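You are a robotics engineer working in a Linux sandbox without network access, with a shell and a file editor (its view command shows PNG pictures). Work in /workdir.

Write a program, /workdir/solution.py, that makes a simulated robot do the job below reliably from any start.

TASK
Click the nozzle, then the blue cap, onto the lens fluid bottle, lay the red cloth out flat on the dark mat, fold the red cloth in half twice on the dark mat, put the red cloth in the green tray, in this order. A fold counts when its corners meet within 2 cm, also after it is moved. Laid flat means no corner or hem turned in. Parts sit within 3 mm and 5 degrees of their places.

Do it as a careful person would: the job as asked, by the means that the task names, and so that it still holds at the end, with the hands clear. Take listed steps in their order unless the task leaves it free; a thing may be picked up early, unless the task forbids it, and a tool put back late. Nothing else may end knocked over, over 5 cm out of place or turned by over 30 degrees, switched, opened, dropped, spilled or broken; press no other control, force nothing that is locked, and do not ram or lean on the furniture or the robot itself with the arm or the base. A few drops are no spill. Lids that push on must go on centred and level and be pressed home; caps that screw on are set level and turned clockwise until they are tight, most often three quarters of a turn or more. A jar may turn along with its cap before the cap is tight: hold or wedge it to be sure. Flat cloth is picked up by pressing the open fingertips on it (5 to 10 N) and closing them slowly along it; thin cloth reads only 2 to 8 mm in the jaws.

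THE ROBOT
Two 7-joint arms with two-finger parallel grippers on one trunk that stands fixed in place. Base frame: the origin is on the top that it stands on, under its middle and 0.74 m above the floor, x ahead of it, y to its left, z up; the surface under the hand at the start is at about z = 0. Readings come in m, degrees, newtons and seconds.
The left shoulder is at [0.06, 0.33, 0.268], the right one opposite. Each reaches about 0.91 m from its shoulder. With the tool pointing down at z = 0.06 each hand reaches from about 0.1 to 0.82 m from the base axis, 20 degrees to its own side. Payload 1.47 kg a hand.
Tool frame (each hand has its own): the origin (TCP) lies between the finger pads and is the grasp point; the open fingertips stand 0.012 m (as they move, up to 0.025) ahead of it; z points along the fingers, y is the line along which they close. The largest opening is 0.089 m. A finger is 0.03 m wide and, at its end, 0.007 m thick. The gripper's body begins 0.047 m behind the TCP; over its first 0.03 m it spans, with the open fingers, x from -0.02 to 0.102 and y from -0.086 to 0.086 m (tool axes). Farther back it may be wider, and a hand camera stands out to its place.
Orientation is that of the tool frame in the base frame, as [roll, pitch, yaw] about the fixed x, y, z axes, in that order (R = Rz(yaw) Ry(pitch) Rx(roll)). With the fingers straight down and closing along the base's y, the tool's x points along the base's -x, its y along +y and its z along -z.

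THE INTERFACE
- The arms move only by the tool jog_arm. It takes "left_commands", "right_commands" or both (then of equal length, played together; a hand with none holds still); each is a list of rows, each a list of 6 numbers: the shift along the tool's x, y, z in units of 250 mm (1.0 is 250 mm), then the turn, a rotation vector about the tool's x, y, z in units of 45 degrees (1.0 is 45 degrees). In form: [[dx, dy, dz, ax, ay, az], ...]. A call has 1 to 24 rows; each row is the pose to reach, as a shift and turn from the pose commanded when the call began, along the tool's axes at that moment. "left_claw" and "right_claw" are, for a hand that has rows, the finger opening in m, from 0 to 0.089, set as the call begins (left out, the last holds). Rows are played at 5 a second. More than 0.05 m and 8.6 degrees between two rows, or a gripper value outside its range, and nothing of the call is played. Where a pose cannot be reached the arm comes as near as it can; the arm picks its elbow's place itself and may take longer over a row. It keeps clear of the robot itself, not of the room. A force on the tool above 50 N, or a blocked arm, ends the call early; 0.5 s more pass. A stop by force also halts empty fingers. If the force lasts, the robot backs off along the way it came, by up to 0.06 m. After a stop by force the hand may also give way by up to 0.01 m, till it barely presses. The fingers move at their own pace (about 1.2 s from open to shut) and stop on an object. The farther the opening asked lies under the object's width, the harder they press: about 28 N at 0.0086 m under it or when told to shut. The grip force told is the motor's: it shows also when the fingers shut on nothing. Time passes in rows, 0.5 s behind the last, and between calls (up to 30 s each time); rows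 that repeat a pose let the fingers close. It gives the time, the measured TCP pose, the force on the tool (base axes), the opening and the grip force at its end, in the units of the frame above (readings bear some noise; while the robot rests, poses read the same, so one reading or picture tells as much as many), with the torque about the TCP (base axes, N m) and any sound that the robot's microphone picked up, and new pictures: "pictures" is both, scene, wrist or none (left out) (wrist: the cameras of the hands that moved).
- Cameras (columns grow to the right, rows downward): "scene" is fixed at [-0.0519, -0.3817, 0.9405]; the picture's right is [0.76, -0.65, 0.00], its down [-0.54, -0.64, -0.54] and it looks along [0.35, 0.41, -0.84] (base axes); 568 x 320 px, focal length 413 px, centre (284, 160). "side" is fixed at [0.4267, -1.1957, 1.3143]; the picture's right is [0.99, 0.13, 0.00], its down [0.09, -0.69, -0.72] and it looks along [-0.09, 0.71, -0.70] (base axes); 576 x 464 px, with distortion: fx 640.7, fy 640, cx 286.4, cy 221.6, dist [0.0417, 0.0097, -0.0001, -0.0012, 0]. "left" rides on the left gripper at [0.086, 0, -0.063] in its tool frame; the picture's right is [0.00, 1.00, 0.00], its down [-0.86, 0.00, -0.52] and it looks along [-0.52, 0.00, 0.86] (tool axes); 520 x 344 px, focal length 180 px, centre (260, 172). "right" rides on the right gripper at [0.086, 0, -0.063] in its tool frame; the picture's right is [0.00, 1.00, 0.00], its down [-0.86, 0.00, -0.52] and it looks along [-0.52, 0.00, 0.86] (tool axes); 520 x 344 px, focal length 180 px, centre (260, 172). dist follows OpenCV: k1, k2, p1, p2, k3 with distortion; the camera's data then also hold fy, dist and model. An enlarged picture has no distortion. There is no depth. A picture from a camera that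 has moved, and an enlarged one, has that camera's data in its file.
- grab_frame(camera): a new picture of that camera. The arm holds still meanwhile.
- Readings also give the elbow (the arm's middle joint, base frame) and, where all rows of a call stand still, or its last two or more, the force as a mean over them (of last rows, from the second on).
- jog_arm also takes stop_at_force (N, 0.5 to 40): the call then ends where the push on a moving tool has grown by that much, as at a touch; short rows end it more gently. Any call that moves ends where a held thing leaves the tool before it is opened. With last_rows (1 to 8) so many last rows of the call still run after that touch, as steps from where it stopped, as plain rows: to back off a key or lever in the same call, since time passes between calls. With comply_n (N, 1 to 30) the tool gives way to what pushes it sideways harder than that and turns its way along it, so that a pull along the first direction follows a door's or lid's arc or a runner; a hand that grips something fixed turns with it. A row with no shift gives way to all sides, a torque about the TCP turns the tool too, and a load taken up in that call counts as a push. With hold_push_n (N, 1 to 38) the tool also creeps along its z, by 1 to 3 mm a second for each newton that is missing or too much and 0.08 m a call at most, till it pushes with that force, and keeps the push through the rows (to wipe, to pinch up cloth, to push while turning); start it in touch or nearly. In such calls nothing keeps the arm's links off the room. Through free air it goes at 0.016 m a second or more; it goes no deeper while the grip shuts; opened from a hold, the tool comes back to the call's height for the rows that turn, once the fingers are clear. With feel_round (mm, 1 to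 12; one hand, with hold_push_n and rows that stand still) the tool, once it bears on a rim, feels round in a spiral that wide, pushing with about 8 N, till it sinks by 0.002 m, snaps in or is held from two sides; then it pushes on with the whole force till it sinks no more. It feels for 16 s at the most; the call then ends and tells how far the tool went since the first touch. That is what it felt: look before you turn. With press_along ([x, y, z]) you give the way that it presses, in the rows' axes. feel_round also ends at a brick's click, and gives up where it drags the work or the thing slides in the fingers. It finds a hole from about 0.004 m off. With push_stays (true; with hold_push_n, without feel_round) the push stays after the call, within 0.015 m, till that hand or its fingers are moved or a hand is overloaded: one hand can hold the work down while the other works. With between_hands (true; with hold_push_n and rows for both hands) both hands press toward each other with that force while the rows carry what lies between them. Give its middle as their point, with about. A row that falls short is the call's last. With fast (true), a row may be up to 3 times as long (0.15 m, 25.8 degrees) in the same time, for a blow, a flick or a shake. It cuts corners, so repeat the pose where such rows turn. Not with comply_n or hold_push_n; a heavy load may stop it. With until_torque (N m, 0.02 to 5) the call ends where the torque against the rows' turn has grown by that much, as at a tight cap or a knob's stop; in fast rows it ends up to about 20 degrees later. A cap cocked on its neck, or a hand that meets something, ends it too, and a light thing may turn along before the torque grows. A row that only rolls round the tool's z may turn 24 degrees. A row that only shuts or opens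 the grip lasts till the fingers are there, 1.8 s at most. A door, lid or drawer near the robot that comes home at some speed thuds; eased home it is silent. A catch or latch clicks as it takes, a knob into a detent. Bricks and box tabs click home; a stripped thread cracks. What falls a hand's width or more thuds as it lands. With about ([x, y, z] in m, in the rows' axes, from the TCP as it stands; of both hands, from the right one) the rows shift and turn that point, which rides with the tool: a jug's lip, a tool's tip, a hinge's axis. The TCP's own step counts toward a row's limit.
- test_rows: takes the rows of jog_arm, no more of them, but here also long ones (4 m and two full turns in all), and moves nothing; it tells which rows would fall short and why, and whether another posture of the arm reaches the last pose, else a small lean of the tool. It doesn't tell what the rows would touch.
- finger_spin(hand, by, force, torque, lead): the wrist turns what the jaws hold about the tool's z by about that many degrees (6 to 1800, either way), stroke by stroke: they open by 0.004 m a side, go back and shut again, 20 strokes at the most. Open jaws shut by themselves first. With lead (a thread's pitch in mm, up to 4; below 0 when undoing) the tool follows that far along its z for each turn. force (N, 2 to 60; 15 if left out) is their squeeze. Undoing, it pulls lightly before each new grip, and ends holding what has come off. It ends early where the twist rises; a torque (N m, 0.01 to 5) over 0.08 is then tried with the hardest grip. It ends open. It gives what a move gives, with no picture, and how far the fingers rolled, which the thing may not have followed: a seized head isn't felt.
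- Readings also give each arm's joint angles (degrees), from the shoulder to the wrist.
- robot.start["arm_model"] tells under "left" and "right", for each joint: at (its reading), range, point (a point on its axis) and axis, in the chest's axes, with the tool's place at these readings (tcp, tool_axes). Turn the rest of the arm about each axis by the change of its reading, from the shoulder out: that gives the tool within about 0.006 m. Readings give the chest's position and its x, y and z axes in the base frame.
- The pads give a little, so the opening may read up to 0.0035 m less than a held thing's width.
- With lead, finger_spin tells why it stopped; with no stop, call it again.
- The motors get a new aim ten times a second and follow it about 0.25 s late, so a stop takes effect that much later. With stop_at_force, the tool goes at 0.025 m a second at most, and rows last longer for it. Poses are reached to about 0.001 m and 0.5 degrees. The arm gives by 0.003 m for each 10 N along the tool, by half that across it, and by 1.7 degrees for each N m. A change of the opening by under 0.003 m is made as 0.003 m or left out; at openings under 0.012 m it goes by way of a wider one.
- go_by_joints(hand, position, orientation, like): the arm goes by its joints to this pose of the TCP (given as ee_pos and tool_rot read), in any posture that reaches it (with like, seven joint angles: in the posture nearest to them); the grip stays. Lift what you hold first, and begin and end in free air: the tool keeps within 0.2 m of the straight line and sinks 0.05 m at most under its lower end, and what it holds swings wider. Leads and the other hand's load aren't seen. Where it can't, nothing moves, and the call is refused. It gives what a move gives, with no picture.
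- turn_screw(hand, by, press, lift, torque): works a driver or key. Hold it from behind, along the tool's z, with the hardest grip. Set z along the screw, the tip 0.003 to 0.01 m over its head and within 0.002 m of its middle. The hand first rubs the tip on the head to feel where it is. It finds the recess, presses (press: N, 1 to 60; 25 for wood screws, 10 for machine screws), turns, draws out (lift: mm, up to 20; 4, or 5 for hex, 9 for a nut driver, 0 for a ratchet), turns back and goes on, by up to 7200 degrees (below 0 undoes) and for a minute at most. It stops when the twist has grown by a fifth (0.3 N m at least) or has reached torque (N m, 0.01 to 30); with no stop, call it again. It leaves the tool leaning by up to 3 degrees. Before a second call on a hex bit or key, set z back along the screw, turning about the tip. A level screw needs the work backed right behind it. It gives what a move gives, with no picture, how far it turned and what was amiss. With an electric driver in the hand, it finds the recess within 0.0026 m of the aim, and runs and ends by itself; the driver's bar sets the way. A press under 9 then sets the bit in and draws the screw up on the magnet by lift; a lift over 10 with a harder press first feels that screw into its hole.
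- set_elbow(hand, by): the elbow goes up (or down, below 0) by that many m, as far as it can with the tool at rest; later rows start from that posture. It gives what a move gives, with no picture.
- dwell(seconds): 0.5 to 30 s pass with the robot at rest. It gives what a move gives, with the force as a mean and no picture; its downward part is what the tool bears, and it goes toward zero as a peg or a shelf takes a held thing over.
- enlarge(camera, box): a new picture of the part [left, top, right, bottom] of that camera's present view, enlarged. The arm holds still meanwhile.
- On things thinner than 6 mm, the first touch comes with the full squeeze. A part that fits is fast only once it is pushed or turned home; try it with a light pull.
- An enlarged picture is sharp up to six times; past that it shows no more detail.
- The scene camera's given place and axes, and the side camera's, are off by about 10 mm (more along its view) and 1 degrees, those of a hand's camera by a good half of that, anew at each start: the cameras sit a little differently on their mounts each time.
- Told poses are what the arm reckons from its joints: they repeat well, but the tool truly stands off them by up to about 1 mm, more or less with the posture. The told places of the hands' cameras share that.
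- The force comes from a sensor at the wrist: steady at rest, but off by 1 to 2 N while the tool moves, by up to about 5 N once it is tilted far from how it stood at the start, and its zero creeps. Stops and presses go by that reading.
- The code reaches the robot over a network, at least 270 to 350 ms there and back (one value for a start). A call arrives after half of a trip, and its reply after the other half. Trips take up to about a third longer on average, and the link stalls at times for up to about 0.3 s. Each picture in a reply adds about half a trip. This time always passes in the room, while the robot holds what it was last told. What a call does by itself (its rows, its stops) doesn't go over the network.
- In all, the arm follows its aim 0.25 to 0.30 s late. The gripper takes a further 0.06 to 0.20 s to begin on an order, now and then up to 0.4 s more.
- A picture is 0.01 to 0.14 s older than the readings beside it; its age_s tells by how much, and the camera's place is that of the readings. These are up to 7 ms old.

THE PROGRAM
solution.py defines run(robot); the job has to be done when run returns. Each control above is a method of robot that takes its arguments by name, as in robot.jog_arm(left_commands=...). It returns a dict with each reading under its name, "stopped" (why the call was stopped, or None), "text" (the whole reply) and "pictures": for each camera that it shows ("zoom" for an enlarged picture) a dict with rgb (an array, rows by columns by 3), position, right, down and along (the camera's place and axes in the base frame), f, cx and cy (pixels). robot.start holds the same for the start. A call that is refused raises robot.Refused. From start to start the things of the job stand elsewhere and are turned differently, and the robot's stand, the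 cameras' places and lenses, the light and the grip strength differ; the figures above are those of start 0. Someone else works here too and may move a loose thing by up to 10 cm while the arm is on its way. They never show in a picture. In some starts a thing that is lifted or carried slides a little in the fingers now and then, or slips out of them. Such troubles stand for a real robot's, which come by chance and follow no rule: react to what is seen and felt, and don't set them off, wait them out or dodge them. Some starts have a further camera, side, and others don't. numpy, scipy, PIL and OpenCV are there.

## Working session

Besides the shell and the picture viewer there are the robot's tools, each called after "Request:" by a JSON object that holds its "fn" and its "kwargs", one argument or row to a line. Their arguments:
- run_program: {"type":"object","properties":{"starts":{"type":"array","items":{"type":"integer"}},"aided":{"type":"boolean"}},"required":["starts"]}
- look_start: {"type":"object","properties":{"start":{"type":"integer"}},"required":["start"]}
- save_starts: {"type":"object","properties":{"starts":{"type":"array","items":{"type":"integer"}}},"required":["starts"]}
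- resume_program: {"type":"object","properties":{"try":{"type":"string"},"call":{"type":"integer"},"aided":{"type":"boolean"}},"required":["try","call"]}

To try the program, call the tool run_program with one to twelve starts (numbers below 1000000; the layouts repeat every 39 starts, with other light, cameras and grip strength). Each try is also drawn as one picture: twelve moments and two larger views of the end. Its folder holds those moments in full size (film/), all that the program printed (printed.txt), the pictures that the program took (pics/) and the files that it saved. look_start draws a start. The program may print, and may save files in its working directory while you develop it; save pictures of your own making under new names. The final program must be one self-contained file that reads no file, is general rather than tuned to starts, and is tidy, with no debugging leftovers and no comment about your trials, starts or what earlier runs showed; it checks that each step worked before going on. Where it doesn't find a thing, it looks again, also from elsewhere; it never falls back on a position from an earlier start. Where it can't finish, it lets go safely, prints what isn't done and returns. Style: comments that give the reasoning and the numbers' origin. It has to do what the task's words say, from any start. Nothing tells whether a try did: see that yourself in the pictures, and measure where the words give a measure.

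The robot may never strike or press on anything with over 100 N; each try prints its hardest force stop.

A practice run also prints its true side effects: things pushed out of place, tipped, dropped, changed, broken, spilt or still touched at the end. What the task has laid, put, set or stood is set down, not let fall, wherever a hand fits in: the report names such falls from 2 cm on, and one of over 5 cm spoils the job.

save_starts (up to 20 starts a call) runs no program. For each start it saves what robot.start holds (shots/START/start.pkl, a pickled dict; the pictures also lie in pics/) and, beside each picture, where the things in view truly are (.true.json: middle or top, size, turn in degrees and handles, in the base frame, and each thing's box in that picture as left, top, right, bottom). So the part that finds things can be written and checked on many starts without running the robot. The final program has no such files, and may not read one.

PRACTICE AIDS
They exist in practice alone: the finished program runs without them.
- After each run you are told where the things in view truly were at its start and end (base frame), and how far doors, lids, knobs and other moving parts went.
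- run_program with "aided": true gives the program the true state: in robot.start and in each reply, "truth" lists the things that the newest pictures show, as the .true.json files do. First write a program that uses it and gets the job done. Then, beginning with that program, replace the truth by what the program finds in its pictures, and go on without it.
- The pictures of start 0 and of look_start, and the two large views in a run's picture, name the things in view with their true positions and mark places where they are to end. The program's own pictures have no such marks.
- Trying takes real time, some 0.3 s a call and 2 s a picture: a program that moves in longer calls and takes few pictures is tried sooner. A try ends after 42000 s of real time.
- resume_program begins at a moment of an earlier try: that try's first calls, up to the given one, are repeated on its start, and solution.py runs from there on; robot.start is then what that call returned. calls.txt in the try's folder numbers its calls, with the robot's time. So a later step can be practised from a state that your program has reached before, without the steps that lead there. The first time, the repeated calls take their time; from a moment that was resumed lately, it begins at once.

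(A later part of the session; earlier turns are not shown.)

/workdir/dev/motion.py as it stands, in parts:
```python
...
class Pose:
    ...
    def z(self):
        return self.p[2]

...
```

```bash
cd /workdir && cat dev/motion.py dev/space.py dev/bench.py; cat dev/r28.py dev/r22.py
```

```text
import collections
import itertools
import re

import cv2
import numpy as np
from scipy import ndimage, optimize
from scipy.spatial.transform import Rotation

HANDS = ("left", "right")
OTHER = {"left": "right", "right": "left"}
SHOULDER = {"left": np.array([0.06, 0.33, 0.268]), "right": np.array([0.06, -0.33, 0.268])}
ROW_TIME = 0.2      # rows are played at 5 a second
MAX_ROWS = 24       # rows in one call
OPEN = 0.089        # largest opening of the jaws


class Failed(Exception):
    """A step did not work; the message says which."""


class Setback(Exception):
    """A move on the cloth went amiss; the hands are free again, and it can be tried anew."""


def unit(v):
    v = np.asarray(v, float)
    return v / max(np.linalg.norm(v), 1e-12)


def dist(a, b):
    return float(np.linalg.norm(np.subtract(a, b)))


def azimuth(v):
    return float(np.degrees(np.arctan2(v[1], v[0])))


def heading(degrees):
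    return np.array([np.cos(np.radians(degrees)), np.sin(np.radians(degrees))])


def left_of(v):
    return np.array([-v[1], v[0]])


def wrap(degrees, period=360.0):
    return (degrees + period / 2) % period - period / 2


class Pose:
    """A pose of the tool: the TCP, the azimuth of the camera's side (yaw), and a lean.

    The yaw is not wrapped, so it also says which way round the wrist has to turn. The lean is a
    level vector, in degrees, toward which the fingers point away from straight down.
    """

    def __init__(self, xy, z, yaw, lean=(0.0, 0.0)):
        self.p = np.array([xy[0], xy[1], z], float)
        self.yaw = float(yaw)
        self.lean = np.array(lean, float)

    @property
    def xy(self):
        return self.p[:2]

    @property
    def z(self):
        return self.p[2]

    @property
    def R(self):
        tip = Rotation.from_rotvec([self.lean[1], -self.lean[0], 0.0], degrees=True)
        return (tip * Rotation.from_euler("xyz", [180, 0, self.yaw], degrees=True)).as_matrix()

    @staticmethod
    def from_matrix(p, R, yaw_near):
        lean = unit(R[:2, 2]) * np.degrees(np.arccos(np.clip(-R[2, 2], -1, 1)))
        upright = Rotation.from_rotvec([-lean[1], lean[0], 0.0], degrees=True).as_matrix() @ R
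        return Pose(p, p[2], yaw_near + wrap(azimuth(upright[:, 0]) - yaw_near), lean)

    def but(self, xy=None, z=None, yaw=None, lean=None):
        return Pose(self.xy if xy is None else xy, self.z if z is None else z,
                    self.yaw if yaw is None else yaw, self.lean if lean is None else lean)

    def toward(self, other, t):
        p = self.p + (other.p - self.p) * t
        return Pose(p, p[2], self.yaw + (other.yaw - self.yaw) * t,
                    self.lean + (other.lean - self.lean) * t)


def arm_azimuth(hand, xy):
    return azimuth(np.asarray(xy)[:2] - SHOULDER[hand][:2])


def arm_radius(hand, xy):
    return dist(np.asarray(xy)[:2], SHOULDER[hand][:2])


def wrist_yaw(hand, xy, yaw, period=360.0):
    """The equal of this yaw that leaves the last joint nearest the middle of its range."""
    middle = arm_azimuth(hand, xy)
    return middle + wrap(yaw - middle, period)


def stretch(hand, pose):
    """Distance from shoulder to wrist centre (arm model: 0.247 m up the tool, 0.076 m inward)."""
    along = pose.R[:, 2]
    flange = pose.p - 0.247 * along - SHOULDER[hand]
    return float(np.linalg.norm(flange - 0.076 * unit(flange - along * (flange @ along))))


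def within_reach(hand, pose):
    """The pose, leant outward or inward as far as the arm needs.

    By the arm model the wrist can be 0.135 to 0.649 m from the shoulder; these limits leave some bend.
    """
    outward = heading(arm_azimuth(hand, pose.xy)) * (1 if stretch(hand, pose) > 0.4 else -1)
    for lean in range(0, 70, 2):
        leant = pose.but(lean=pose.lean + outward * lean)
        if 0.155 < stretch(hand, leant) < 0.62:
            break
    return leant


class Arms:
    """The robot's two arms, moved in base coordinates."""

    def __init__(self, robot):
        self.robot = robot
        self.reading = robot.start
        self.aim = {hand: self.measured(hand) for hand in HANDS}
        self.pushed = set()
        self.snaps = 0

    def note(self, reply):
        if "left_ee_pos" in reply:
            self.reading = reply
            self.snaps += reply["text"].count("snap")
        return reply

    def measured(self, hand):
        p = np.array(self.reading[hand + "_ee_pos"], float)
        R = Rotation.from_euler("xyz", self.reading[hand + "_tool_rot"], degrees=True).as_matrix()
        # The last joint tells which turn the wrist is on; the two arms are mirror images.
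        joint = self.reading[hand + "_joint angles"][6]
        return Pose.from_matrix(p, R, arm_azimuth(hand, p) + (joint if hand == "left" else -joint))

    def opening(self, hand):
        return self.reading[hand + "_grip_width"]

    def force(self, hand):
        return np.array(self.reading[hand + "_contact_force"], float)

    def rows(self, hand, poses):
        p, R = self.aim[hand].p, self.aim[hand].R
        return [[*map(float, R.T @ (pose.p - p) / 0.25),
                 *map(float, Rotation.from_matrix(R.T @ pose.R).as_rotvec(degrees=True) / 45)]
                for pose in poses]

    def play(self, paths, claw=None, **options):
        """Play equally long lists of poses, one a row. True if they were all reached."""
        first = 0
        while first < len(next(iter(paths.values()))):
            call = dict(options)
            for hand, path in paths.items():
                call[hand + "_commands"] = self.rows(hand, path[first:first + MAX_ROWS])
                if claw is not None and first == 0:
                    call[hand + "_claw"] = float(claw)
            reply = self.note(self.robot.jog_arm(**call))
            cut = bool(reply["stopped"]) or "out of reach" in reply["text"]
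            for hand, path in paths.items():
                # A held push leaves the commanded pose deeper than the tool, by an untold amount;
                # the two agree again once the tool has been moved into free air.
                last = path[first:first + MAX_ROWS][-1]
                if "hold_push_n" in options:
                    self.pushed.add(hand)
                    last = self.measured(hand)
                elif hand in self.pushed and last.z > self.aim[hand].z + 0.01:
                    self.pushed.remove(hand)
                    last = self.measured(hand)
                self.aim[hand] = self.measured(hand) if cut else last
            # The robot also tells of a lost thing when fingers merely come off one; the grips are checked afterwards.
            lost = re.search(r"row (\d+) [^:]*: the held thing left", reply["text"])
            if lost:
                rest = {hand: path[first + int(lost[1]) - 1:] for hand, path in paths.items()}
                lead = self.paths({hand: path[0] for hand, path in rest.items()}, 0.15, 30)
                return self.play({hand: lead[hand] + rest[hand][1:] for hand in paths}, **options)
            if cut:
                return False
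            first += MAX_ROWS
        return True

    def paths(self, goals, speed, turn):
        """Rows that go through poses (a pose or a list for each hand) in straight lines, the hands in step."""
        paths = {hand: [self.aim[hand]] for hand in goals}
        for leg in zip(*(goal if isinstance(goal, list) else [goal] for goal in goals.values())):
            starts = [path[-1] for path in paths.values()]
            seconds = max(max(dist(a.p, b.p) / speed, (abs(a.yaw - b.yaw) + dist(a.lean, b.lean)) / turn)
                          for a, b in zip(starts, leg))
            count = max(1, int(np.ceil(seconds / ROW_TIME)))
            for path, a, b in zip(paths.values(), starts, leg):
                path += [a.toward(b, step / count) for step in range(1, count + 1)]
        return {hand: path[1:] for hand, path in paths.items()}

    def move(self, goals, speed=0.22, turn=40.0, rest=0, **options):
        """Go through poses at so many m and degrees a second, and rest for so many rows."""
        return self.play({hand: path + path[-1:] * rest for hand, path in self.paths(goals, speed, turn).items()}, **options)

    def can_go(self, goals):
        """Whether the robot, by its own reckoning, could go through these poses from here."""
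        reply = self.robot.test_rows(**{hand + "_commands": self.rows(hand, path) for hand, path in goals.items()})
        LOG("TEST", reply["text"][:230])  #DEV
        return "would fall short" not in reply["text"]

    def swing(self, hand, pose):
        """Go through free air by the joints, to the posture with the elbow straight up.

        Left to themselves over many moves, the elbows wander outward until they meet a wall.
        """
        side = 1 if hand == "right" else -1
        bearing, radius = arm_azimuth(hand, pose.xy), arm_radius(hand, pose.xy)
        # Shoulder, elbow and wrist pitch need only be rough; these hold for a hand held high.
        like = [side * bearing, 170 * (radius - 0.47), 0, 195 - 190 * radius, 0, 75, side * (bearing - pose.yaw)]
        turn = Rotation.from_matrix(pose.R).as_euler("xyz", degrees=True)
        reply = self.note(self.robot.go_by_joints(hand=hand, position=pose.p.tolist(), orientation=turn.tolist(),
                                                  like=[float(angle) for angle in like]))
        self.aim[hand] = self.measured(hand)
        self.pushed.discard(hand)
        return not reply["stopped"]

    def stay(self, hands, rows=1, **options):
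        return self.play({hand: [self.aim[hand]] * rows for hand in hands}, **options)


def body(hand, pose):
    """Balls (x, y, z, radius) that cover the arm at this pose, with its elbow up.

    The hand's sizes are those told for the gripper and its camera; upper arm (0.298 m) and forearm
    (0.351 m) come from the arm model.
    """
    R, shoulder = pose.R, SHOULDER[hand]
    own = np.array([[0, 0, 0.005, 0.025], [0, 0.055, -0.055, 0.032], [0, -0.055, -0.055, 0.032],
                    [0.075, 0.025, -0.075, 0.035], [0.075, -0.025, -0.075, 0.035],
                    [0, 0, -0.09, 0.05], [0, 0, -0.14, 0.05], [0, 0, -0.19, 0.05], [0, 0, -0.25, 0.055]])
    flange = pose.p - 0.247 * R[:, 2] - shoulder
    wrist = flange - 0.076 * unit(flange - R[:, 2] * (flange @ R[:, 2]))
    span = np.linalg.norm(wrist)
    along = (0.298 ** 2 - 0.351 ** 2 + span ** 2) / (2 * span)
    up = unit(np.array([0, 0, span ** 2]) - wrist * wrist[2])
    elbow = wrist / span * along + up * np.sqrt(max(0.298 ** 2 - along ** 2, 0))
    links = np.vstack([np.linspace(wrist, elbow, 7), np.linspace(elbow, 0 * elbow, 6)[1:]]) + shoulder
    # The links are 0.12 m thick, and the robot keeps 0.04 m more away from its shoulders.
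    radii = np.r_[np.full(6, 0.06), np.linspace(0.06, 0.10, 6)]
    return np.vstack([np.c_[pose.p + own[:, :3] @ R.T, own[:, 3]], np.c_[links, radii]])


def gap(balls, others):
    between = np.linalg.norm(balls[:, None, :3] - others[None, :, :3], axis=2)
    return float((between - balls[:, None, 3] - others[None, :, 3]).min())


def post(xy, height, radius):
    return np.array([[xy[0], xy[1], z, radius] for z in np.arange(0, height + 0.001, radius)])


class Room:
    """What is known of the table: the mat, the tray and the places of the small things."""

    def __init__(self):
        self.mat = self.tray = None
        self.things = {}
        self.ridge = 0.0022     # what a ridge of one layer of cloth reads in the jaws, until the first fold tells

    def rim(self):
        """Balls that cover the tray's rim."""
        corners = self.tray.corners()
        points = np.linspace(corners, np.roll(corners, 1, axis=0), 12).reshape(-1, 2)
        return np.c_[points, np.full((len(points), 2), TRAY_HEIGHT / 2)]

    def before_wall(self, balls):
        """A wall stands 10 cm behind the mat, and further right a window sill juts out to 6 cm."""
        free = np.where(balls[:, 1] - balls[:, 3] < self.mat.middle[1] - 0.1, 0.055, 0.085)
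        return float((self.mat.middle[0] + self.mat.size[0] / 2 + free - balls[:, 0] - balls[:, 3]).min())

    def off_wall(self, hand, pose):
        """The pose, leant back about the fingertips as far as the arm's reach and the wall ask for."""
        for lean in range(0, 36, 3):
            leant = within_reach(hand, pose.but(lean=pose.lean + (lean, 0)))
            leant = leant.but(xy=pose.xy - FINGERTIP * (leant.R - pose.R)[:2, 2])
            if self.before_wall(body(hand, leant)) > 0.003:
                break
        return leant

    def arm_room(self, hand, pose):
        """How far, in m, an arm at this pose is from the ends of its joints, the wall and the robot's posts."""
        own = body(hand, pose)
        return min(0.645 - stretch(hand, pose), stretch(hand, pose) - 0.138,
                   (168 - abs(pose.yaw - arm_azimuth(hand, pose.xy))) / 1000, self.before_wall(own),
                   gap(own[:9], np.vstack([post((0, 0), 0.3, 0.035), post(SHOULDER[hand], 0.27, 0.065)])))

    def margin(self, poses):
        """The least room, in m, that hands at work on the cloth have at these poses; below 0 they can't be there."""
        balls = {hand: body(hand, pose) for hand, pose in poses.items()}
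        room = [gap(*balls.values())] if len(balls) == 2 else []
        for hand, pose in poses.items():
            room += [self.arm_room(hand, pose), arm_radius(hand, pose.xy) - 0.15,
                     gap(balls[hand], post(self.things["bottle"], 0.08, 0.026)) - 0.01]
            if pose.z < 0.055:
                room += [abs(self.tray.outside(pose.xy)) - 0.025, gap(balls[hand][1:9], self.rim())]
        return min(room)

FINGERTIP = 0.025   # nearly shut, the fingertips stand this far ahead of the TCP
CLEAR = 0.20        # at this height the fingers pass over everything on the table
NEAR = 0.42         # this near its shoulder a hand can swing and turn clear of the wall
# Views of the table before the robot (hand, place and height of the camera, yaw), each wrist turned three ways.
SURVEY = (("right", (0.36, 0.0), 0.36, -80), ("right", (0.26, -0.03), 0.40, 10), ("right", (0.28, 0.03), 0.42, 100),
          ("left", (0.38, 0.18), 0.45, 0), ("left", (0.36, 0.12), 0.36, -100), ("left", (0.38, 0.25), 0.40, 90))


def drawn_in(hand, pose):
    return pose.but(xy=SHOULDER[hand][:2] + NEAR * heading(arm_azimuth(hand, pose.xy)), z=min(pose.z, 0.35), lean=(0, 0))


def by_fingertips(hand, xy, yaw, lean=(0.0, 0.0)):
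    """The pose whose shut fingertips touch the table at xy."""
    pose = within_reach(hand, Pose(xy, FINGERTIP, wrist_yaw(hand, xy, yaw), lean))
    return pose.but(xy=pose.xy - FINGERTIP * pose.R[:2, 2])


def astride(hand, xy, yaw, lean=(0.0, 0.0)):
    """The pose whose open fingertips touch the table to both sides of xy.

    For reach it may only lean along the gap between them, or one finger would stay in the air. It
    then stands on the fingers' rear corners, 15 mm from their middle, so it goes forward for that.
    """
    yaw = wrist_yaw(hand, xy, yaw)
    for more in sorted(range(-39, 40, 3), key=abs):
        pose = Pose(xy + heading(yaw) * np.clip(more / 600, -0.01, 0.01), FINGERTIP, yaw, lean + heading(yaw) * more)
        pose = pose.but(xy=pose.xy - FINGERTIP * pose.R[:2, 2])
        if 0.148 < stretch(hand, pose) < 0.635:
            return pose
    return Pose(xy, FINGERTIP, yaw, lean)


class Bench(Arms):
    """The arms with their cameras, and what they have found out about the table."""

    def __init__(self, robot):
        super().__init__(robot)
        self.room = Room()
        self.mounts = {hand: np.zeros(6) for hand in HANDS}
        # Where a hand waits: high, on its own side, out of the other hand's way and view.
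        self.parking = {"left": Pose((0.26, 0.48), 0.28, 10), "right": Pose((0.33, -0.27), 0.30, 0)}

    def go(self, hand, pose):
        """Take an empty hand to a pose high over the table, with its fingers open. True if it got there."""
        if self.aim[hand].z < CLEAR - 0.01 or self.opening(hand) < OPEN - 0.005:
            self.move({hand: self.aim[hand].but(z=max(CLEAR, self.aim[hand].z))}, claw=OPEN)
        stops = [pose]
        if self.room.mat is not None and self.arc_room(hand, self.aim[hand], pose) < 0.02:
            stops = [drawn_in(hand, end) for end in (self.aim[hand], pose) if arm_radius(hand, end.xy) > NEAR + 0.01] + stops
        for stop in stops:
            try:
                if not self.swing(hand, stop):
                    return False
            except self.robot.Refused:
                if self.room.mat is None or self.room.before_wall(body(hand, within_reach(hand, stop))) > 0:
                    self.move({hand: within_reach(hand, stop)}, rest=1, stop_at_force=15)
        return dist(self.aim[hand].p, pose.p) < 0.015

    def arc_room(self, hand, a, b):
        """Going by its joints, a hand swings round its shoulder; how far from the wall does it stay at the least?"""
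        radius = max(arm_radius(hand, a.xy), arm_radius(hand, b.xy))
        bearings = np.linspace(arm_azimuth(hand, a.xy), arm_azimuth(hand, b.xy), 9)
        poses = [a.toward(b, t).but(xy=SHOULDER[hand][:2] + radius * heading(bearing))
                 for t, bearing in zip(np.linspace(0, 1, 9), bearings)]
        return min(self.room.before_wall(body(hand, pose)[:9]) for pose in poses)

    def park(self, hand):
        if dist(self.aim[hand].p, self.parking[hand].p) > 0.01:
            self.go(hand, self.parking[hand])

    def picture(self, hand):
        """A new picture. The camera's told place strays from the told tool by a millimetre, so it is worked out anew."""
        data = self.note(self.robot.grab_frame(camera=hand))["pictures"][hand]
        pose = self.measured(hand)
        return Picture({**data, "position": pose.p + pose.R @ CAMERA_IN_TOOL}, self.mounts[hand])

    def close_up(self, hand, picture, points, border=8):
        """An enlarged picture of the part of the present view that holds these points."""
        pixels = picture.project(points)
        low = np.maximum(pixels.min(axis=0) - border, 0)
        high = np.minimum(pixels.max(axis=0) + border, picture.rgb.shape[1::-1])
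        box = [int(edge) for edge in (*low, *high)]
        data = self.robot.enlarge(camera=hand, box=box)["pictures"]["zoom"]
        return Picture({**data, "position": picture.data["position"]}, self.mounts[hand])

    def look(self, hand, xy, height, yaw):
        if self.room.mat is not None:
            # The walls behind the mat and to its left leave no room to look from farther out.
            xy = np.minimum(xy, self.room.mat.middle + (0.17, 0.25))
        # Nor can the arm fold up so far as to look down close by its shoulder.
        xy = xy + heading(arm_azimuth(hand, xy)) * max(0.2 - arm_radius(hand, xy), 0)
        self.park(OTHER[hand])
        self.go(hand, camera_over(hand, xy, height, yaw))
        return self.picture(hand)

    def survey(self):
        """Find the mat and the tray, and calibrate both hand cameras on the mat's edges."""
        self.park("left")
        views = []
        for aside in (0.0, -0.06, 0.06):
            for hand, (x, y), height, yaw in SURVEY:
                views.append((hand, self.look(hand, (x, y + aside), height, yaw).data))
            mat = find_mat([Picture(data) for _, data in views])
            if mat is not None:
                mounts, mat, error = calibrate(views, mat)
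                LOG("CALIB", error, mat.middle, mat.size, mounts)  #DEV
                if error < 0.6 and dist(mat.size, MAT_SIZE) < 0.015:
                    self.mounts, self.room.mat = mounts, mat
                    self.parking["left"] = Pose((0.26, max(0.48, mat.middle[1] + 0.36)), 0.28, 10)
                    return self.find_tray()
        raise Failed("the dark mat is nowhere in sight")

    def find_tray(self):
        """Look for the tray beside the mat, and measure it from straight above."""
        mat = self.room.mat
        around = mat.middle + (0.1, -0.35) if self.room.tray is None else self.room.tray.middle
        for turn in (0, 0, -30, 30, 0):
            tray = spot_tray(self.look("right", around, 0.42, turn), mat)
            if tray is None:
                around = around + (-0.06, turn / 200)
            elif dist(tray.middle, around) < 0.07 and np.abs(tray.size - TRAY_SIZE).max() < 0.012:
                self.room.tray = Rectangle(tray.middle, tray.yaw, (TRAY_SIZE, TRAY_SIZE))
                LOG("TRAY", tray.middle, tray.yaw, tray.size, tr(self, "green tray"))  #DEV
                return
            else:
                around = np.minimum(tray.middle, mat.middle + 0.2)
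        # With the cloth over its rim the tray can't be measured, and its last place stands.
        if self.room.tray is None:
            raise Failed("the green tray is nowhere in sight")

    def touch(self, hand, pose, thickness=0.012):
        """Lower the hand at this place until the fingertips meet what lies there, no thicker than told."""
        # The force reading wavers while the tool moves, so a stop in mid-air is no touch.
        for _ in range(3):
            self.move({hand: pose.but(z=FINGERTIP - 0.02)}, speed=0.025, stop_at_force=3)
            if self.aim[hand].z < FINGERTIP + thickness:
                return True
        return False

    def shift(self, hands, by=(0.0, 0.0), up=0.0, **options):
        return self.move({hand: self.aim[hand].but(xy=self.aim[hand].xy + by, z=self.aim[hand].z + up)
                          for hand in hands}, **options)

    def rise(self, hands, z=CLEAR, **options):
        return self.move({hand: within_reach(hand, self.aim[hand].but(z=z)) for hand in hands}, **options)
TRIALS='ABCDE'; UNTIL=1200; CYCLE=[0]
def redo(b): return V.seed%2==1 and b.reading['time']<950
_take=Folder.take_ridge
def take_ridge(fo,poses,least):
    if ORDER[1]!=2: return _take(fo,poses,least)
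    b=fo.bench; shape,closed=V.strip; G={}; CYCLE[0]+=1
    for inset in (0.005,0.013,0.025):
        room,p=fo.strip_grips(shape,closed,inset)
        if room>-0.001 and abs(p['right'].yaw-poses['right'].yaw)<5: G[inset]=p
    G[0.013]=dict(poses); fo.hover(poses); e=heading(bearing(poses)-90); first=9 if CYCLE[0]==1 and b.reading['time']<900 else 0
    for k in range(16):
        mode=str(V.rng.choice(['pre','nip','soft','low','slow'])); op=float(V.rng.choice([0.041,0.045])); inset=float(V.rng.choice(list(G))); P=G[inset]; C0=corners(b)
        fo.set_on(P,op)
        if mode=='nip': b.stay(HANDS,2,hold_push_n=6,claw=0.0055)
        elif mode=='soft':
            b.stay(HANDS,3,hold_push_n=7); fo.draw_in(P,7,2,op,0.026); b.stay(HANDS,6,hold_push_n=1.5); b.stay(HANDS,2,hold_push_n=1.5,claw=0.0055)
        else:
            F,n={'pre':(7,3),'low':(2.5,3),'slow':(4.5,6)}[mode]; b.stay(HANDS,3,hold_push_n=F); fo.draw_in(P,F,n,op)
        w0,g0,f0=b.opening('right'),b.reading['right_grasp_force'],b.force('right')[2]
        fo.shut(HANDS); w=[b.opening(h) for h in HANDS]; C=corners(b)
        d=((C-C0)[:,:2]@e*1000*np.array([-1,-1,1,1])).round().astype(int).tolist(); o=(C0[:,:2]@e*1000)
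        LOG('TRY %d %s op %.0f in %.0f ridge %.0f w %.0f %.0f g %.0f | w0 %.0f g0 %.0f f0 %.1f'%(k,mode,op*1000,inset*1000,fo.room.ridge*1e4,w[0]*1e4,w[1]*1e4,b.reading['right_grasp_force'],w0*1e4,g0,f0),'drawn',d,'before %.0f %.0f len %.0f %.0f'%(o[1]-o[0],o[3]-o[2],o[0]-o[3],o[1]-o[2]),'mid %.1f %.1f'%(((C0[0,:2]+C0[3,:2])/2-P['right'].xy)@e*1000,((C0[1,:2]+C0[2,:2])/2-P['right'].xy)@e*1000))
        if k>=first and 0.0008<w[0]<0.006 and 1.2*fo.room.ridge*(k<15)<=w[1]<0.006:
            OUT.append('w%.0f@%d'%(w[1]*1e4,k)); poses.update(P); return True
        fo.let_out(HANDS,opening=0.047)
    fo.withdraw(HANDS); return False
Folder.take_ridge=take_ridge
TRIALS='ABCE'
AGAIN_UNTIL=900; UNTIL=1150
```

```bash
cd /workdir; cat tools/flow.py; python3 tools/flow.py 061
```

```text
d) and 15. op .078 + 11 N collapses linkage -> op<=.07, F 7.
import sys,glob,re
for d in sorted(glob.glob(f'/workdir/runs/{sys.argv[1]}*'),key=lambda d:(len(d),d)):
    o=[]
    for l in open(d+'/log.txt'):
        w=l.split()
        if not w: continue
        if w[0]=='LOOK': o.append('|%.0f'%(100*(float(w[w.index('open')+1]) or float(w[w.index('area')+1])*.96)))
        elif w[0]=='PAIR': o.append('p'+w[1][0]+w[2][0]+('o' if w[-1]=='True' else ''))
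        elif w[0]=='SWEEP': o.append('x' if float(w[2])<0 else 'sw')
        elif w[0]=='PINCH': o.append('('+' '.join('%.0f'%(float(x)*1e4) for x in re.findall(r"t', ([0-9.]+)",l))+')')
        elif w[0]=='TAUT': o.append('t'+w[1][2:4])
        elif w[0]=='PICK' and w[1] in('first','deep'): o.append(w[2])
        elif w[0]=='PICK' and w[1]=='pre': o.append('P' if w[2]=='1' else 'L')
        elif w[0]=='WAY': o.append('+' if w[1]=='1' else '-')
        elif w[0]=='FETCH': o.append('F')
        elif w[0]=='SLIDE': o.append('sl')
        elif w[0]=='EXC': o.append('EXC')
        elif w[0]=='STAGE': o.append('<'+w[1][0].upper()+(w[3]+'!'*(w[4]=='False') if len(w)>3 else '')+'>')
    print(d.split('start')[1]+':',re.sub(r'(x ){2,}','xx ',' '.join(o)))
4: |28 p3h p3h + (32 21) t14 |34 p3h + (36 21) t19 |48 p3N + (40 0) (116) t27 |69 p32 + (25 21) t21 |71 p3N + (21 21) t25 |66 pN2 - (21 15) t27 |79 p23 + (25 15) t23 |91 sw |93 sw |94 sw |95 sw |96 pcc + (21 21) t29 |94 sw |95 sw |96 <F> (21 21) |51 <S35!> |51 p30 - (15 21) t24 |92 sw |95 sw |95 pcco + (21 21) t27 |88 pcc - (21 101) t26 |90 sw |95 sw |97 sw |98 sw |99 <F> (21 21) |51 <S10> (25 29) |27 <P14> (29) |27 <T13>
12: |30 p3h + (31 0) (0) |33 p2h p2h - (81 29) t22 |55 p3N + (23 21) t23 |78 p32 + (21 21) t27 |93 x pcco + (21 21) t25 |77 x pcc - (21 21) t24 |87 x |93 x sw |94 sw |94 sw |96 pcc + (21 21) t27 |91 sw |91 pcc + (21 21) t24 |95 sw |95 sw |96 <F> (21 21) |50 <S10> (23 36) (23 65) (23 65) (23 36) (23 57) (23 60) (23 36) (23 36) (23 39) (23 36) |26 <P11> (29) |26 <T11>
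13: |31 p3h + (28 20) t19 |58 p32 - (20 20) t23 |93 sw |94 sw |95 sw |97 x sw |97 sw |99 <F> (20 20) |51 <S4> (16 20) (28 20) (28 20) (24 20) (28 20) (24 20) (24 20) (32 20) (24 20) (20 92) (20 112) (20 28) |29 <P73!> |29 F (24) (28) (28) (32) (28) |24 pNh + (28 92) t11 |27 p03 - (24 28) t19 |29 pN3 + (72 28) t22 |60 p10 - (20 24) t26 |93 sw |92 sw |94 x sw |95 x sw |94 x sw |94
20: |31 p30 + (31 19) t23 |52 pN2 - (19 41) t21 |79 pcc + (19 19) t23 |71 pN0 + (19 0) (31) t25 |68 p12 - (19 19) t26 |91 sw |93 sw |94 x sw |94 sw |94 x sw |94 x sw |94 sw |98 <F> (19 19) |50 <S8> (24 36) (31 19) (43 41) (36 103) (24 31) (24 36) (48 103) (36 113) (41 103) (43 103) (48 101) (43 108) (48 103) (24 101) (41 101) (24 113) |50 <A16> (36 96) (48 96) (24 96) (24 101) (41 113) (43 103) (24 103) (53 113) (43 103) (24 103) (31 101) (24 29) |28 <P29!> |28
21: |30 p3h + (60 20) t17 |49 p32 - (20 24) t25 |89 pcc + (0 24) (32) t25 |72 p03 - (20 20) t26 |92 sw |94 sw |96 <F> (20 20) |50 <S34> (44 32) (24 56) (24 40) (24 20) (56 20) (32 20) (24 28) (24 112) (36 104) (24 100) (32 108) (24 116) (24 108) (24 108) (20 116) (24 108) |47 <A28!> |47 p02 - (16 20) t28 |83 pcc + (20 20) t28 |96 sw |97 <F> (20 20) |52 <S15> (32 20) (24 20) (36 20) (24 20) (24 20) (24 20) (24 20) (36 20) (20 20) (20 20) (16 20) (20 20) (20 20) (16 20) (20 20) (20 20) |30 <P112!> |30
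22: |28 p3h + (35 20) t13 |33 p2h - (29 15) t25 |38 p0h + (20 24) t15 |32 p02 - (24 20) t33 |41 pN2 - (15 24) t32 |38 F (20) |35 pN2 + (20 15) t23 |58 p2N - (99 20) t20 |68 pNN + (33 55) t19 |69 pN0 + (20 0) (20) t18 |59 p12 + (24 20) t18 |61 p1N + (20 29) t25 |43 F (20) |49 pNN + (20 24) t22 |58 pNN - (24 15) t17 |35 p2h + (44 88) t17 |56 pN0 + (24 20) t20 |58 p01 - (108 20) t21 |69 pNN + (20 20) t19 |72 p3N + (15 20) t22 |69 p32 - (20 20) t23 |82 pcc + (53 20) t23 |89
23: |30 F (29) |32 p3h - (25 29) t12 |43 p03 - (22 25) t19 |60 p0N + (25 29) t25 |44 pN3 - (36 22) t23 |56 pNN + (29 25) t19 |55 F (22) |27 pNh + (32 79) t15 |38 p0h - (22 22) t12 |63 pN0 + (14 22) t23 |58 p0h + (32 25) t13 |38 p0h - (22 22) t14 |58 pNN + (58 22) t20 |45 F (25) (68) (22) |36 p0h + (22 25) t13 |38 p0h - (22 22) t14 |72 p10 + (22 14) t23 |89 x |93 sw |93 sw |92 pcc + (22 22) t26 |94 sw |93 sw |93 sw |93 pcco + (22 22) t27 |76
25: |28 p3h + (52 20) t18 |43 p02 - (28 20) t33 |39 p3h + (24 44) t17 |40 p32 + (32 24) t20 |41 F (28) (28) (28) (28) (52) |35 p32 + (20 20) t17 |34 p2h - (32 20) t15 |37 p3h + (24 20) t17 |75 pcc + (16 20) t29 |85 sw |82 sw |82 sw |82 pcc + (20 40) t17 |81 sw |81 x |84 x |84 sw |84 sw |84 x |85 pcco - (36 20) t23 |71 sw |71 pcc + (24 20) t21 |72 pNN - (28 16) t20 |76 pcc + (20 44) t24 |81 sw |81 sw |80 pcco + (20 48) t24 |60
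27: |27 p3h + (60 20) t17 |37 p3h + (56 20) t15 |35 p3h - (20 20) t10 |54 p01 + (24 20) t23 |91 x |94 sw |97 sw |99 <F> (20 20) |51 <S4> (27 20) (52 27) (52 108) (27 32) (40 96) (27 108) (27 112) (24 36) (24 120) (24 40) |27 <P22!> |28 F (20) |37 pN3 + (24 32) t20 |41 p30 - (24 20) t23 |46 p30 - (80 20) t25 |81 pcc + (116 20) t25 |94 sw |95 sw |93
28: |31 p3h + (36 20) t18 |58 p32 - (20 20) t23 |92 x |92 x |95 sw |97 sw |98 <F> (17 20) |52 <S28> (23 26) (23 89) (23 33) (40 106) (23 109) (23 109) (23 109) (23 33) (23 106) (33 109) (23 106) (23 106) (23 109) (23 109) (23 40) |27 <P26!> |27 F (20) |34 p3h + (20 20) t13 |48 p3N - (20 20) t20 |83 pcc - (20 23) t25 |88 sw |91 x |93 sw |94 sw |97 <F> (20 20) |51 <S4> (23 36) |27 <P9> |27
29: |33 F (21) |38 p3h - (23 21) t14 |41 p03 + (21 21) t25 |95 sw |94 sw |95 sw |97 sw |97 <F> (21 21) |51 <S13> (48 21) (48 21) (53 21) (48 21) (37 28) (23 99) (23 103) (32 113) (39 113) (44 113) (23 115) (23 99) (23 103) (23 113) (23 115) (23 115) |50 <A15> (37 113) (28 92) (28 103) (28 113) (28 99) (28 103) (44 32) |29 <P30!> |29 F (28) (55) (37) (37) (39) |24
30: |22 pNN + (27 20) t24 |43 p21 - (20 20) t27 |83 pcc + (20 20) t26 |95 sw |95 sw |96 sw |98 sw |100 <F> (20 20) |50 <S10> (23 20) (23 20) (39 20) (23 20) (23 23) (23 23) (23 31) (23 23) (20 27) (20 27) |28 <P37!> |28 F (27) (35) (47) (43) (39) |35 p12 - (86 20) t23 |37 p2h + (27 20) t10 |34 p21 - (20 20) t25 |72 pN0 + (20 16) t23 |86 sw |89 sw |95 pcc - (20 20) t26 |97 sw |97
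```

```bash
cd /workdir && cat > tools/f1.py <<'E'
import sys,glob,re
for r in sys.argv[1:]:
  for d in sorted(glob.glob(f'/workdir/runs/{r}*'),key=lambda d:(len(d),d)):
    L=open(d+'/log.txt').read().split('\n')
    for i,l in enumerate(L):
        if l.startswith('FOLD1'):
            look=[x for x in L[:i] if x.startswith('LOOK')][-1]
            out=[]
            for x in L[i+1:i+25]:
                if x.startswith('OFF'):
                    a=re.findall(r'\[([^\]]*)\]',x); e=eval(a[0]); u=eval(a[1]); t=x.split()[1]
                    if t=='before': out.append('mid %3.0f %3.0f len %d %d du %3d %3d'%((e[0]+e[1])/2,(e[2]+e[3])/2,e[0]-e[1],e[2]-e[3],u[0]-u[1],u[2]-u[3]))
                    elif t=='hung': z=eval(a[2]); out.append('hung dz %3d %3d du %3d %3d'%(z[0]-z[1],z[2]-z[3],u[0]-u[1],u[2]-u[3]))
                    elif t=='released': out.append('rel de %3d %3d du %3d %3d'%(e[0]-e[1],e[2]-e[3],u[0]-u[1],u[2]-u[3]))
                if x.startswith('STAGE strip'): out.append(x[12:].replace('spread','').replace('box','')); break
            print(d.split('/')[-1].replace('_start','/'),look.split()[1],look.split('open')[1].split()[0],' | '.join(out))
E
python3 tools/f1.py 059 061; grep -n "STAGE packet" -A12 runs/061_start28/log.txt | tail -14 | cut -c1-200; tail -25 runs/061_start28/calls.txt | cut -c1-260
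```

```text
059/0 12 0.98 mid   2   1 len 291 292 du  -3  -2 | hung dz   1  -2 du  -2   3
059/5 6 0.99 mid  -3   4 len 294 293 du   4  -2 | hung dz   2  -3 du   0  -6
059/8 5 0.99 mid  -1   6 len 292 291 du  -1   8 | hung dz   1  -5 du  -9  -1
059/8 17 0.98 mid   2   1 len 293 288 du   2   3 | hung dz  -2  -1 du   2   1
059/9 5 0.98 mid   5   0 len 288 293 du  -5   0 | hung dz  -2   1 du   1   3
059/11 6 0.97 mid   1   4 len 288 292 du   6   1 | hung dz  -1   6 du   0 -10
059/14 5 0.99 mid  -1   2 len 286 296 du  -3   5 | hung dz   0   0 du  -8   3
059/16 6 0.99 mid  -0   4 len 291 291 du   4  -2 | hung dz   1  -3 du   2  -5
059/17 10 0.94 mid  -3  -2 len 288 291 du   7  -5 | hung dz   0   0 du  -1  -1
059/20 15 0.99 mid   8   0 len 286 292 du   9  -2 | hung dz -10   4 du  13   9
061/4 15 0.96 mid   8   0 len 283 292 du  -5  -1 | hung dz -36   3 du -11  -8 | rel de -31   7 du -16 -11
061/4 26 0.99 mid   4  -0 len 289 297 du   0  -1 | hung dz  -3  -1 du   2   5 | rel de  -4   1 du   1   3
061/12 16 0.96 mid   0   1 len 290 290 du  -1   0 | hung dz   2   0 du  -1  -3
061/13 8 0.99 mid  -2  -2 len 292 295 du   0  -4 | hung dz  -2  -1 du  -7  -2 | rel de   1   0 du  -4   0
061/20 13 0.98 mid   4   0 len 291 288 du   2   4 | hung dz  -1   0 du   9   8
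061/21 7 0.96 mid  -1  -6 len 294 290 du   2  -1 | hung dz   0  17 du   1   6 | rel de   3  28 du   0  18
061/21 13 0.97 mid   2   2 len 283 286 du  -6 -10 | hung dz   1  -7 du  -2  -6
061/27 8 0.99 mid  -0   2 len 291 294 du   0   7 | hung dz   2  -5 du   2   9
061/28 7 0.98 mid   0   0 len 287 293 du   1  -4 | hung dz -34   0 du  -4  -9 | rel de -26   4 du -10 -11
061/28 18 0.97 mid   3  -3 len 292 290 du  -8  -2 | hung dz   0   7 du  -2  -2 | rel de   0   1 du  -4  -4
061/29 8 0.97 mid   2   5 len 289 290 du   4   2 | hung dz  -2  -5 du  12   1 | rel de   0  -5 du   6   4
061/30 8 1.0 mid   2   2 len 291 293 du  -2   5 | hung dz  -2   5 du   2  15 | rel de  -1   8 du   1   5
440-  #422 jog_arm t748.6 real3340 {'stop_at_force': 3} | l n10 [0.1973, 0.1071, 0.0266] F[-0.1, 0.0, 2.4] w0.0455 g0.4 J[54, -12, 6, 171, 3, 21, 98] stops so far: 1 / stopped in row 7 (left hand): th
441-  #423 jog_arm t751.1 real3359 {'hold_push_n': 6, 'left_claw': 0.0055} | l n2 [0.1969, 0.1061, 0.0276] F[1.5, 0.6, 5.9] w0.0033 g1.4 J[53, -12, 6, 171, 3, 21, 98] stops so far: 1
442-  #424 jog_arm t752.5 real3370 {'left_claw': 0.0} | l n1 [0.1972, 0.1062, 0.0276] F[1.3, -0.1, 5.1] w0.002 g28.3 J[54, -12, 6, 171, 4, 21, 97] stops so far: 1
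--
696:STAGE packet spread 9 True box [149.5 151.9] miss 2.5
697-  #652 go_by_joints t1195.4 real5180 {'hand': 'left'} | l n0 [0.2597, 0.5899, 0.28] F[0.3, -0.1, 0.1] w0.0888 g0.0 J[-50, -30, -2, 136, -1, 74, -42] stops so far: 1
698-  #653 go_by_joints t1198.4 real5183 {'hand': 'right'} | r n0 [0.1357, 0.0826, 0.1999] F[0.9, -1.3, -0.4] w0.0888 g0.1 J[76, -8, 3, 130, 1, 58, -7] stops so far: 1
699-  #654 jog_arm t1200.4 real5184 {'stop_at_force': 15} | r n2 [0.1393, 0.1018, 0.1999] F[0.8, -1.5, -0.3] w0.0888 g0.0 J[76, -4, 3, 126, 0, 58, -7] right hand out of reach, approached as far as the
700-  #655 go_by_joints t1203.5 real5187 {'hand': 'right'} | r n0 [0.33, -0.2693, 0.3] F[0.9, -1.3, -0.4] w0.0888 g0.0 J[12, -40, 0, 140, 0, 81, 12] stops so far: 1
701-  #656 go_by_joints t1206.4 real5189 {'hand': 'left'} | l n0 [0.2129, 0.1428, 0.3366] F[0.2, 0.5, -0.1] w0.0888 g0.0 J[49, -60, 5, 146, -2, 80, 27] stops so far: 1
702-LOOK 21 flat call 658 t 1206.4 area 0.265 open 0.27 top 0.012 sides [149. 150. 146. 150.] miss [2. 3. 2. 2.] d [9, 3, 3, 9, 7, 1] [(None, 91), (None, 93), (None, 89), (1, 89)] hems [145. 146. 144.
703-  #659 jog_arm t1208.4 real5192 {} | l n1 [0.2128, 0.1428, 0.3368] F[0.4, 0.4, 0.0] w0.0888 g0.0 J[49, -60, 5, 146, -2, 80, 27] stops so far: 1
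704-  #660 jog_arm t1210.2 real5193 {} | r n1 [0.3301, -0.2703, 0.3] F[0.8, -1.5, -0.1] w0.0888 g0.0 J[12, -40, 0, 140, 0, 81, 12] stops so far: 1
705-  #661 go_by_joints t1213.3 real5195 {'hand': 'left'} | l n0 [0.2597, 0.5896, 0.2797] F[0.3, 0.2, 0.2] w0.0888 g0.1 J[-50, -30, -2, 136, -1, 74, -41] stops so far: 1
637 1168.6 s jog_arm
638 1171.8 s jog_arm
639 1172.1 s grab_frame
640 1175.9 s jog_arm
641 1176.2 s grab_frame
642 1178.0 s jog_arm
643 1180.4 s jog_arm
644 1182.4 s jog_arm
645 1182.7 s grab_frame
646 1184.7 s jog_arm
647 1187.4 s go_by_joints
648 1189.4 s jog_arm
649 1191.5 s go_by_joints
650 1191.8 s grab_frame
651 1192.2 s enlarge
652 1195.4 s go_by_joints
653 1198.4 s go_by_joints
654 1200.4 s jog_arm
655 1203.5 s go_by_joints
656 1206.4 s go_by_joints
657 1206.7 s grab_frame
658 1207.2 s enlarge
659 1208.4 s jog_arm
660 1210.2 s jog_arm
661 1213.3 s go_by_joints
```

```bash
cd /workdir && cat tools/chk.py; python3 tools/chk.py 2>&1 | head -5; ls runs | sed 's/_start.*//' | uniq -c | tail -32 | tr '\n' ' '
```

```text
import sys; runs=sys.argv[1].split(','); tags=sys.argv[2].split(','); sys.argv=['x']; exec(open('/workdir/tools/dry.py').read().split("if __name__")[0])
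R=[]
for f in sorted(sum((glob.glob('/workdir/runs/%s*/data.pkl'%r) for r in runs),[])):
  st=int(f.split('start')[1].split('/')[0]); b=Dry(st); prev=None
  for d in pickle.load(open(f,'rb')):
    if 'mid' not in d: continue
    was,prev=prev,d['tag']
    if d['tag'] not in tags or (d['tag'] in('strip','trial') and was!='flat'): continue
    sh=find_cloth(Picture(d['pic'],d['mount']),b.room.mat,d['mid'],0.26,z=0.006 if d['tag']=='tray' else 0.002); C=np.array(d['truth']['own_corners'])
    D=sorted(dist(C[i],C[j]) for i in range(4) for j in range(i))
    strip=d['tag'] in('strip','trial'); sp=D[1] if strip else D[-1]
    s=int(np.argmax(sh.sides)); f_=lambda side,x:round(1000*np.ptp(sh.span(*sh.lane(side%4,x))))
    box=np.sort(Rectangle.around(sh.line).size)*1000
    R.append((sp,'%s %3d %s S%3.0f area %.3f box %3.0f %3.0f'%(f[14:17],st,d['tag'][0],sp*1000,sh.area/SIDE**2,*box),[f_(s,x) for x in ((.04,.5,.96) if strip else (.08,.5,.92))],[f_(s+1,x) for x in (.08,.5,.92)],np.sort(sh.missing*1000).round().astype(int).tolist()[2:],(sh.diagonals*1000).round().astype(int).tolist()))
for r in sorted(R): print(*[str(x).replace(',','') for x in r[1:]])
Traceback (most recent call last):
  File "/workdir/tools/chk.py", line 1, in <module>
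    import sys; runs=sys.argv[1].split(','); tags=sys.argv[2].split(','); sys.argv=['x']; exec(open('/workdir/tools/dry.py').read().split("if __name__")[0])
                     ~~~~~~~~^^^
IndexError: list index out of range
      1 043      12 044      12 045      12 046      12 047      12 048      12 049      12 050      12 051       1 052       1 053       1 054       1 055       1 056       1 057       1 058      12 059       1 060      12 061       1 062       1 063       1 064       1 065       1 066       1 067       1 068       1 069       1 070       1 071       1 072       1 073       1 074 
```

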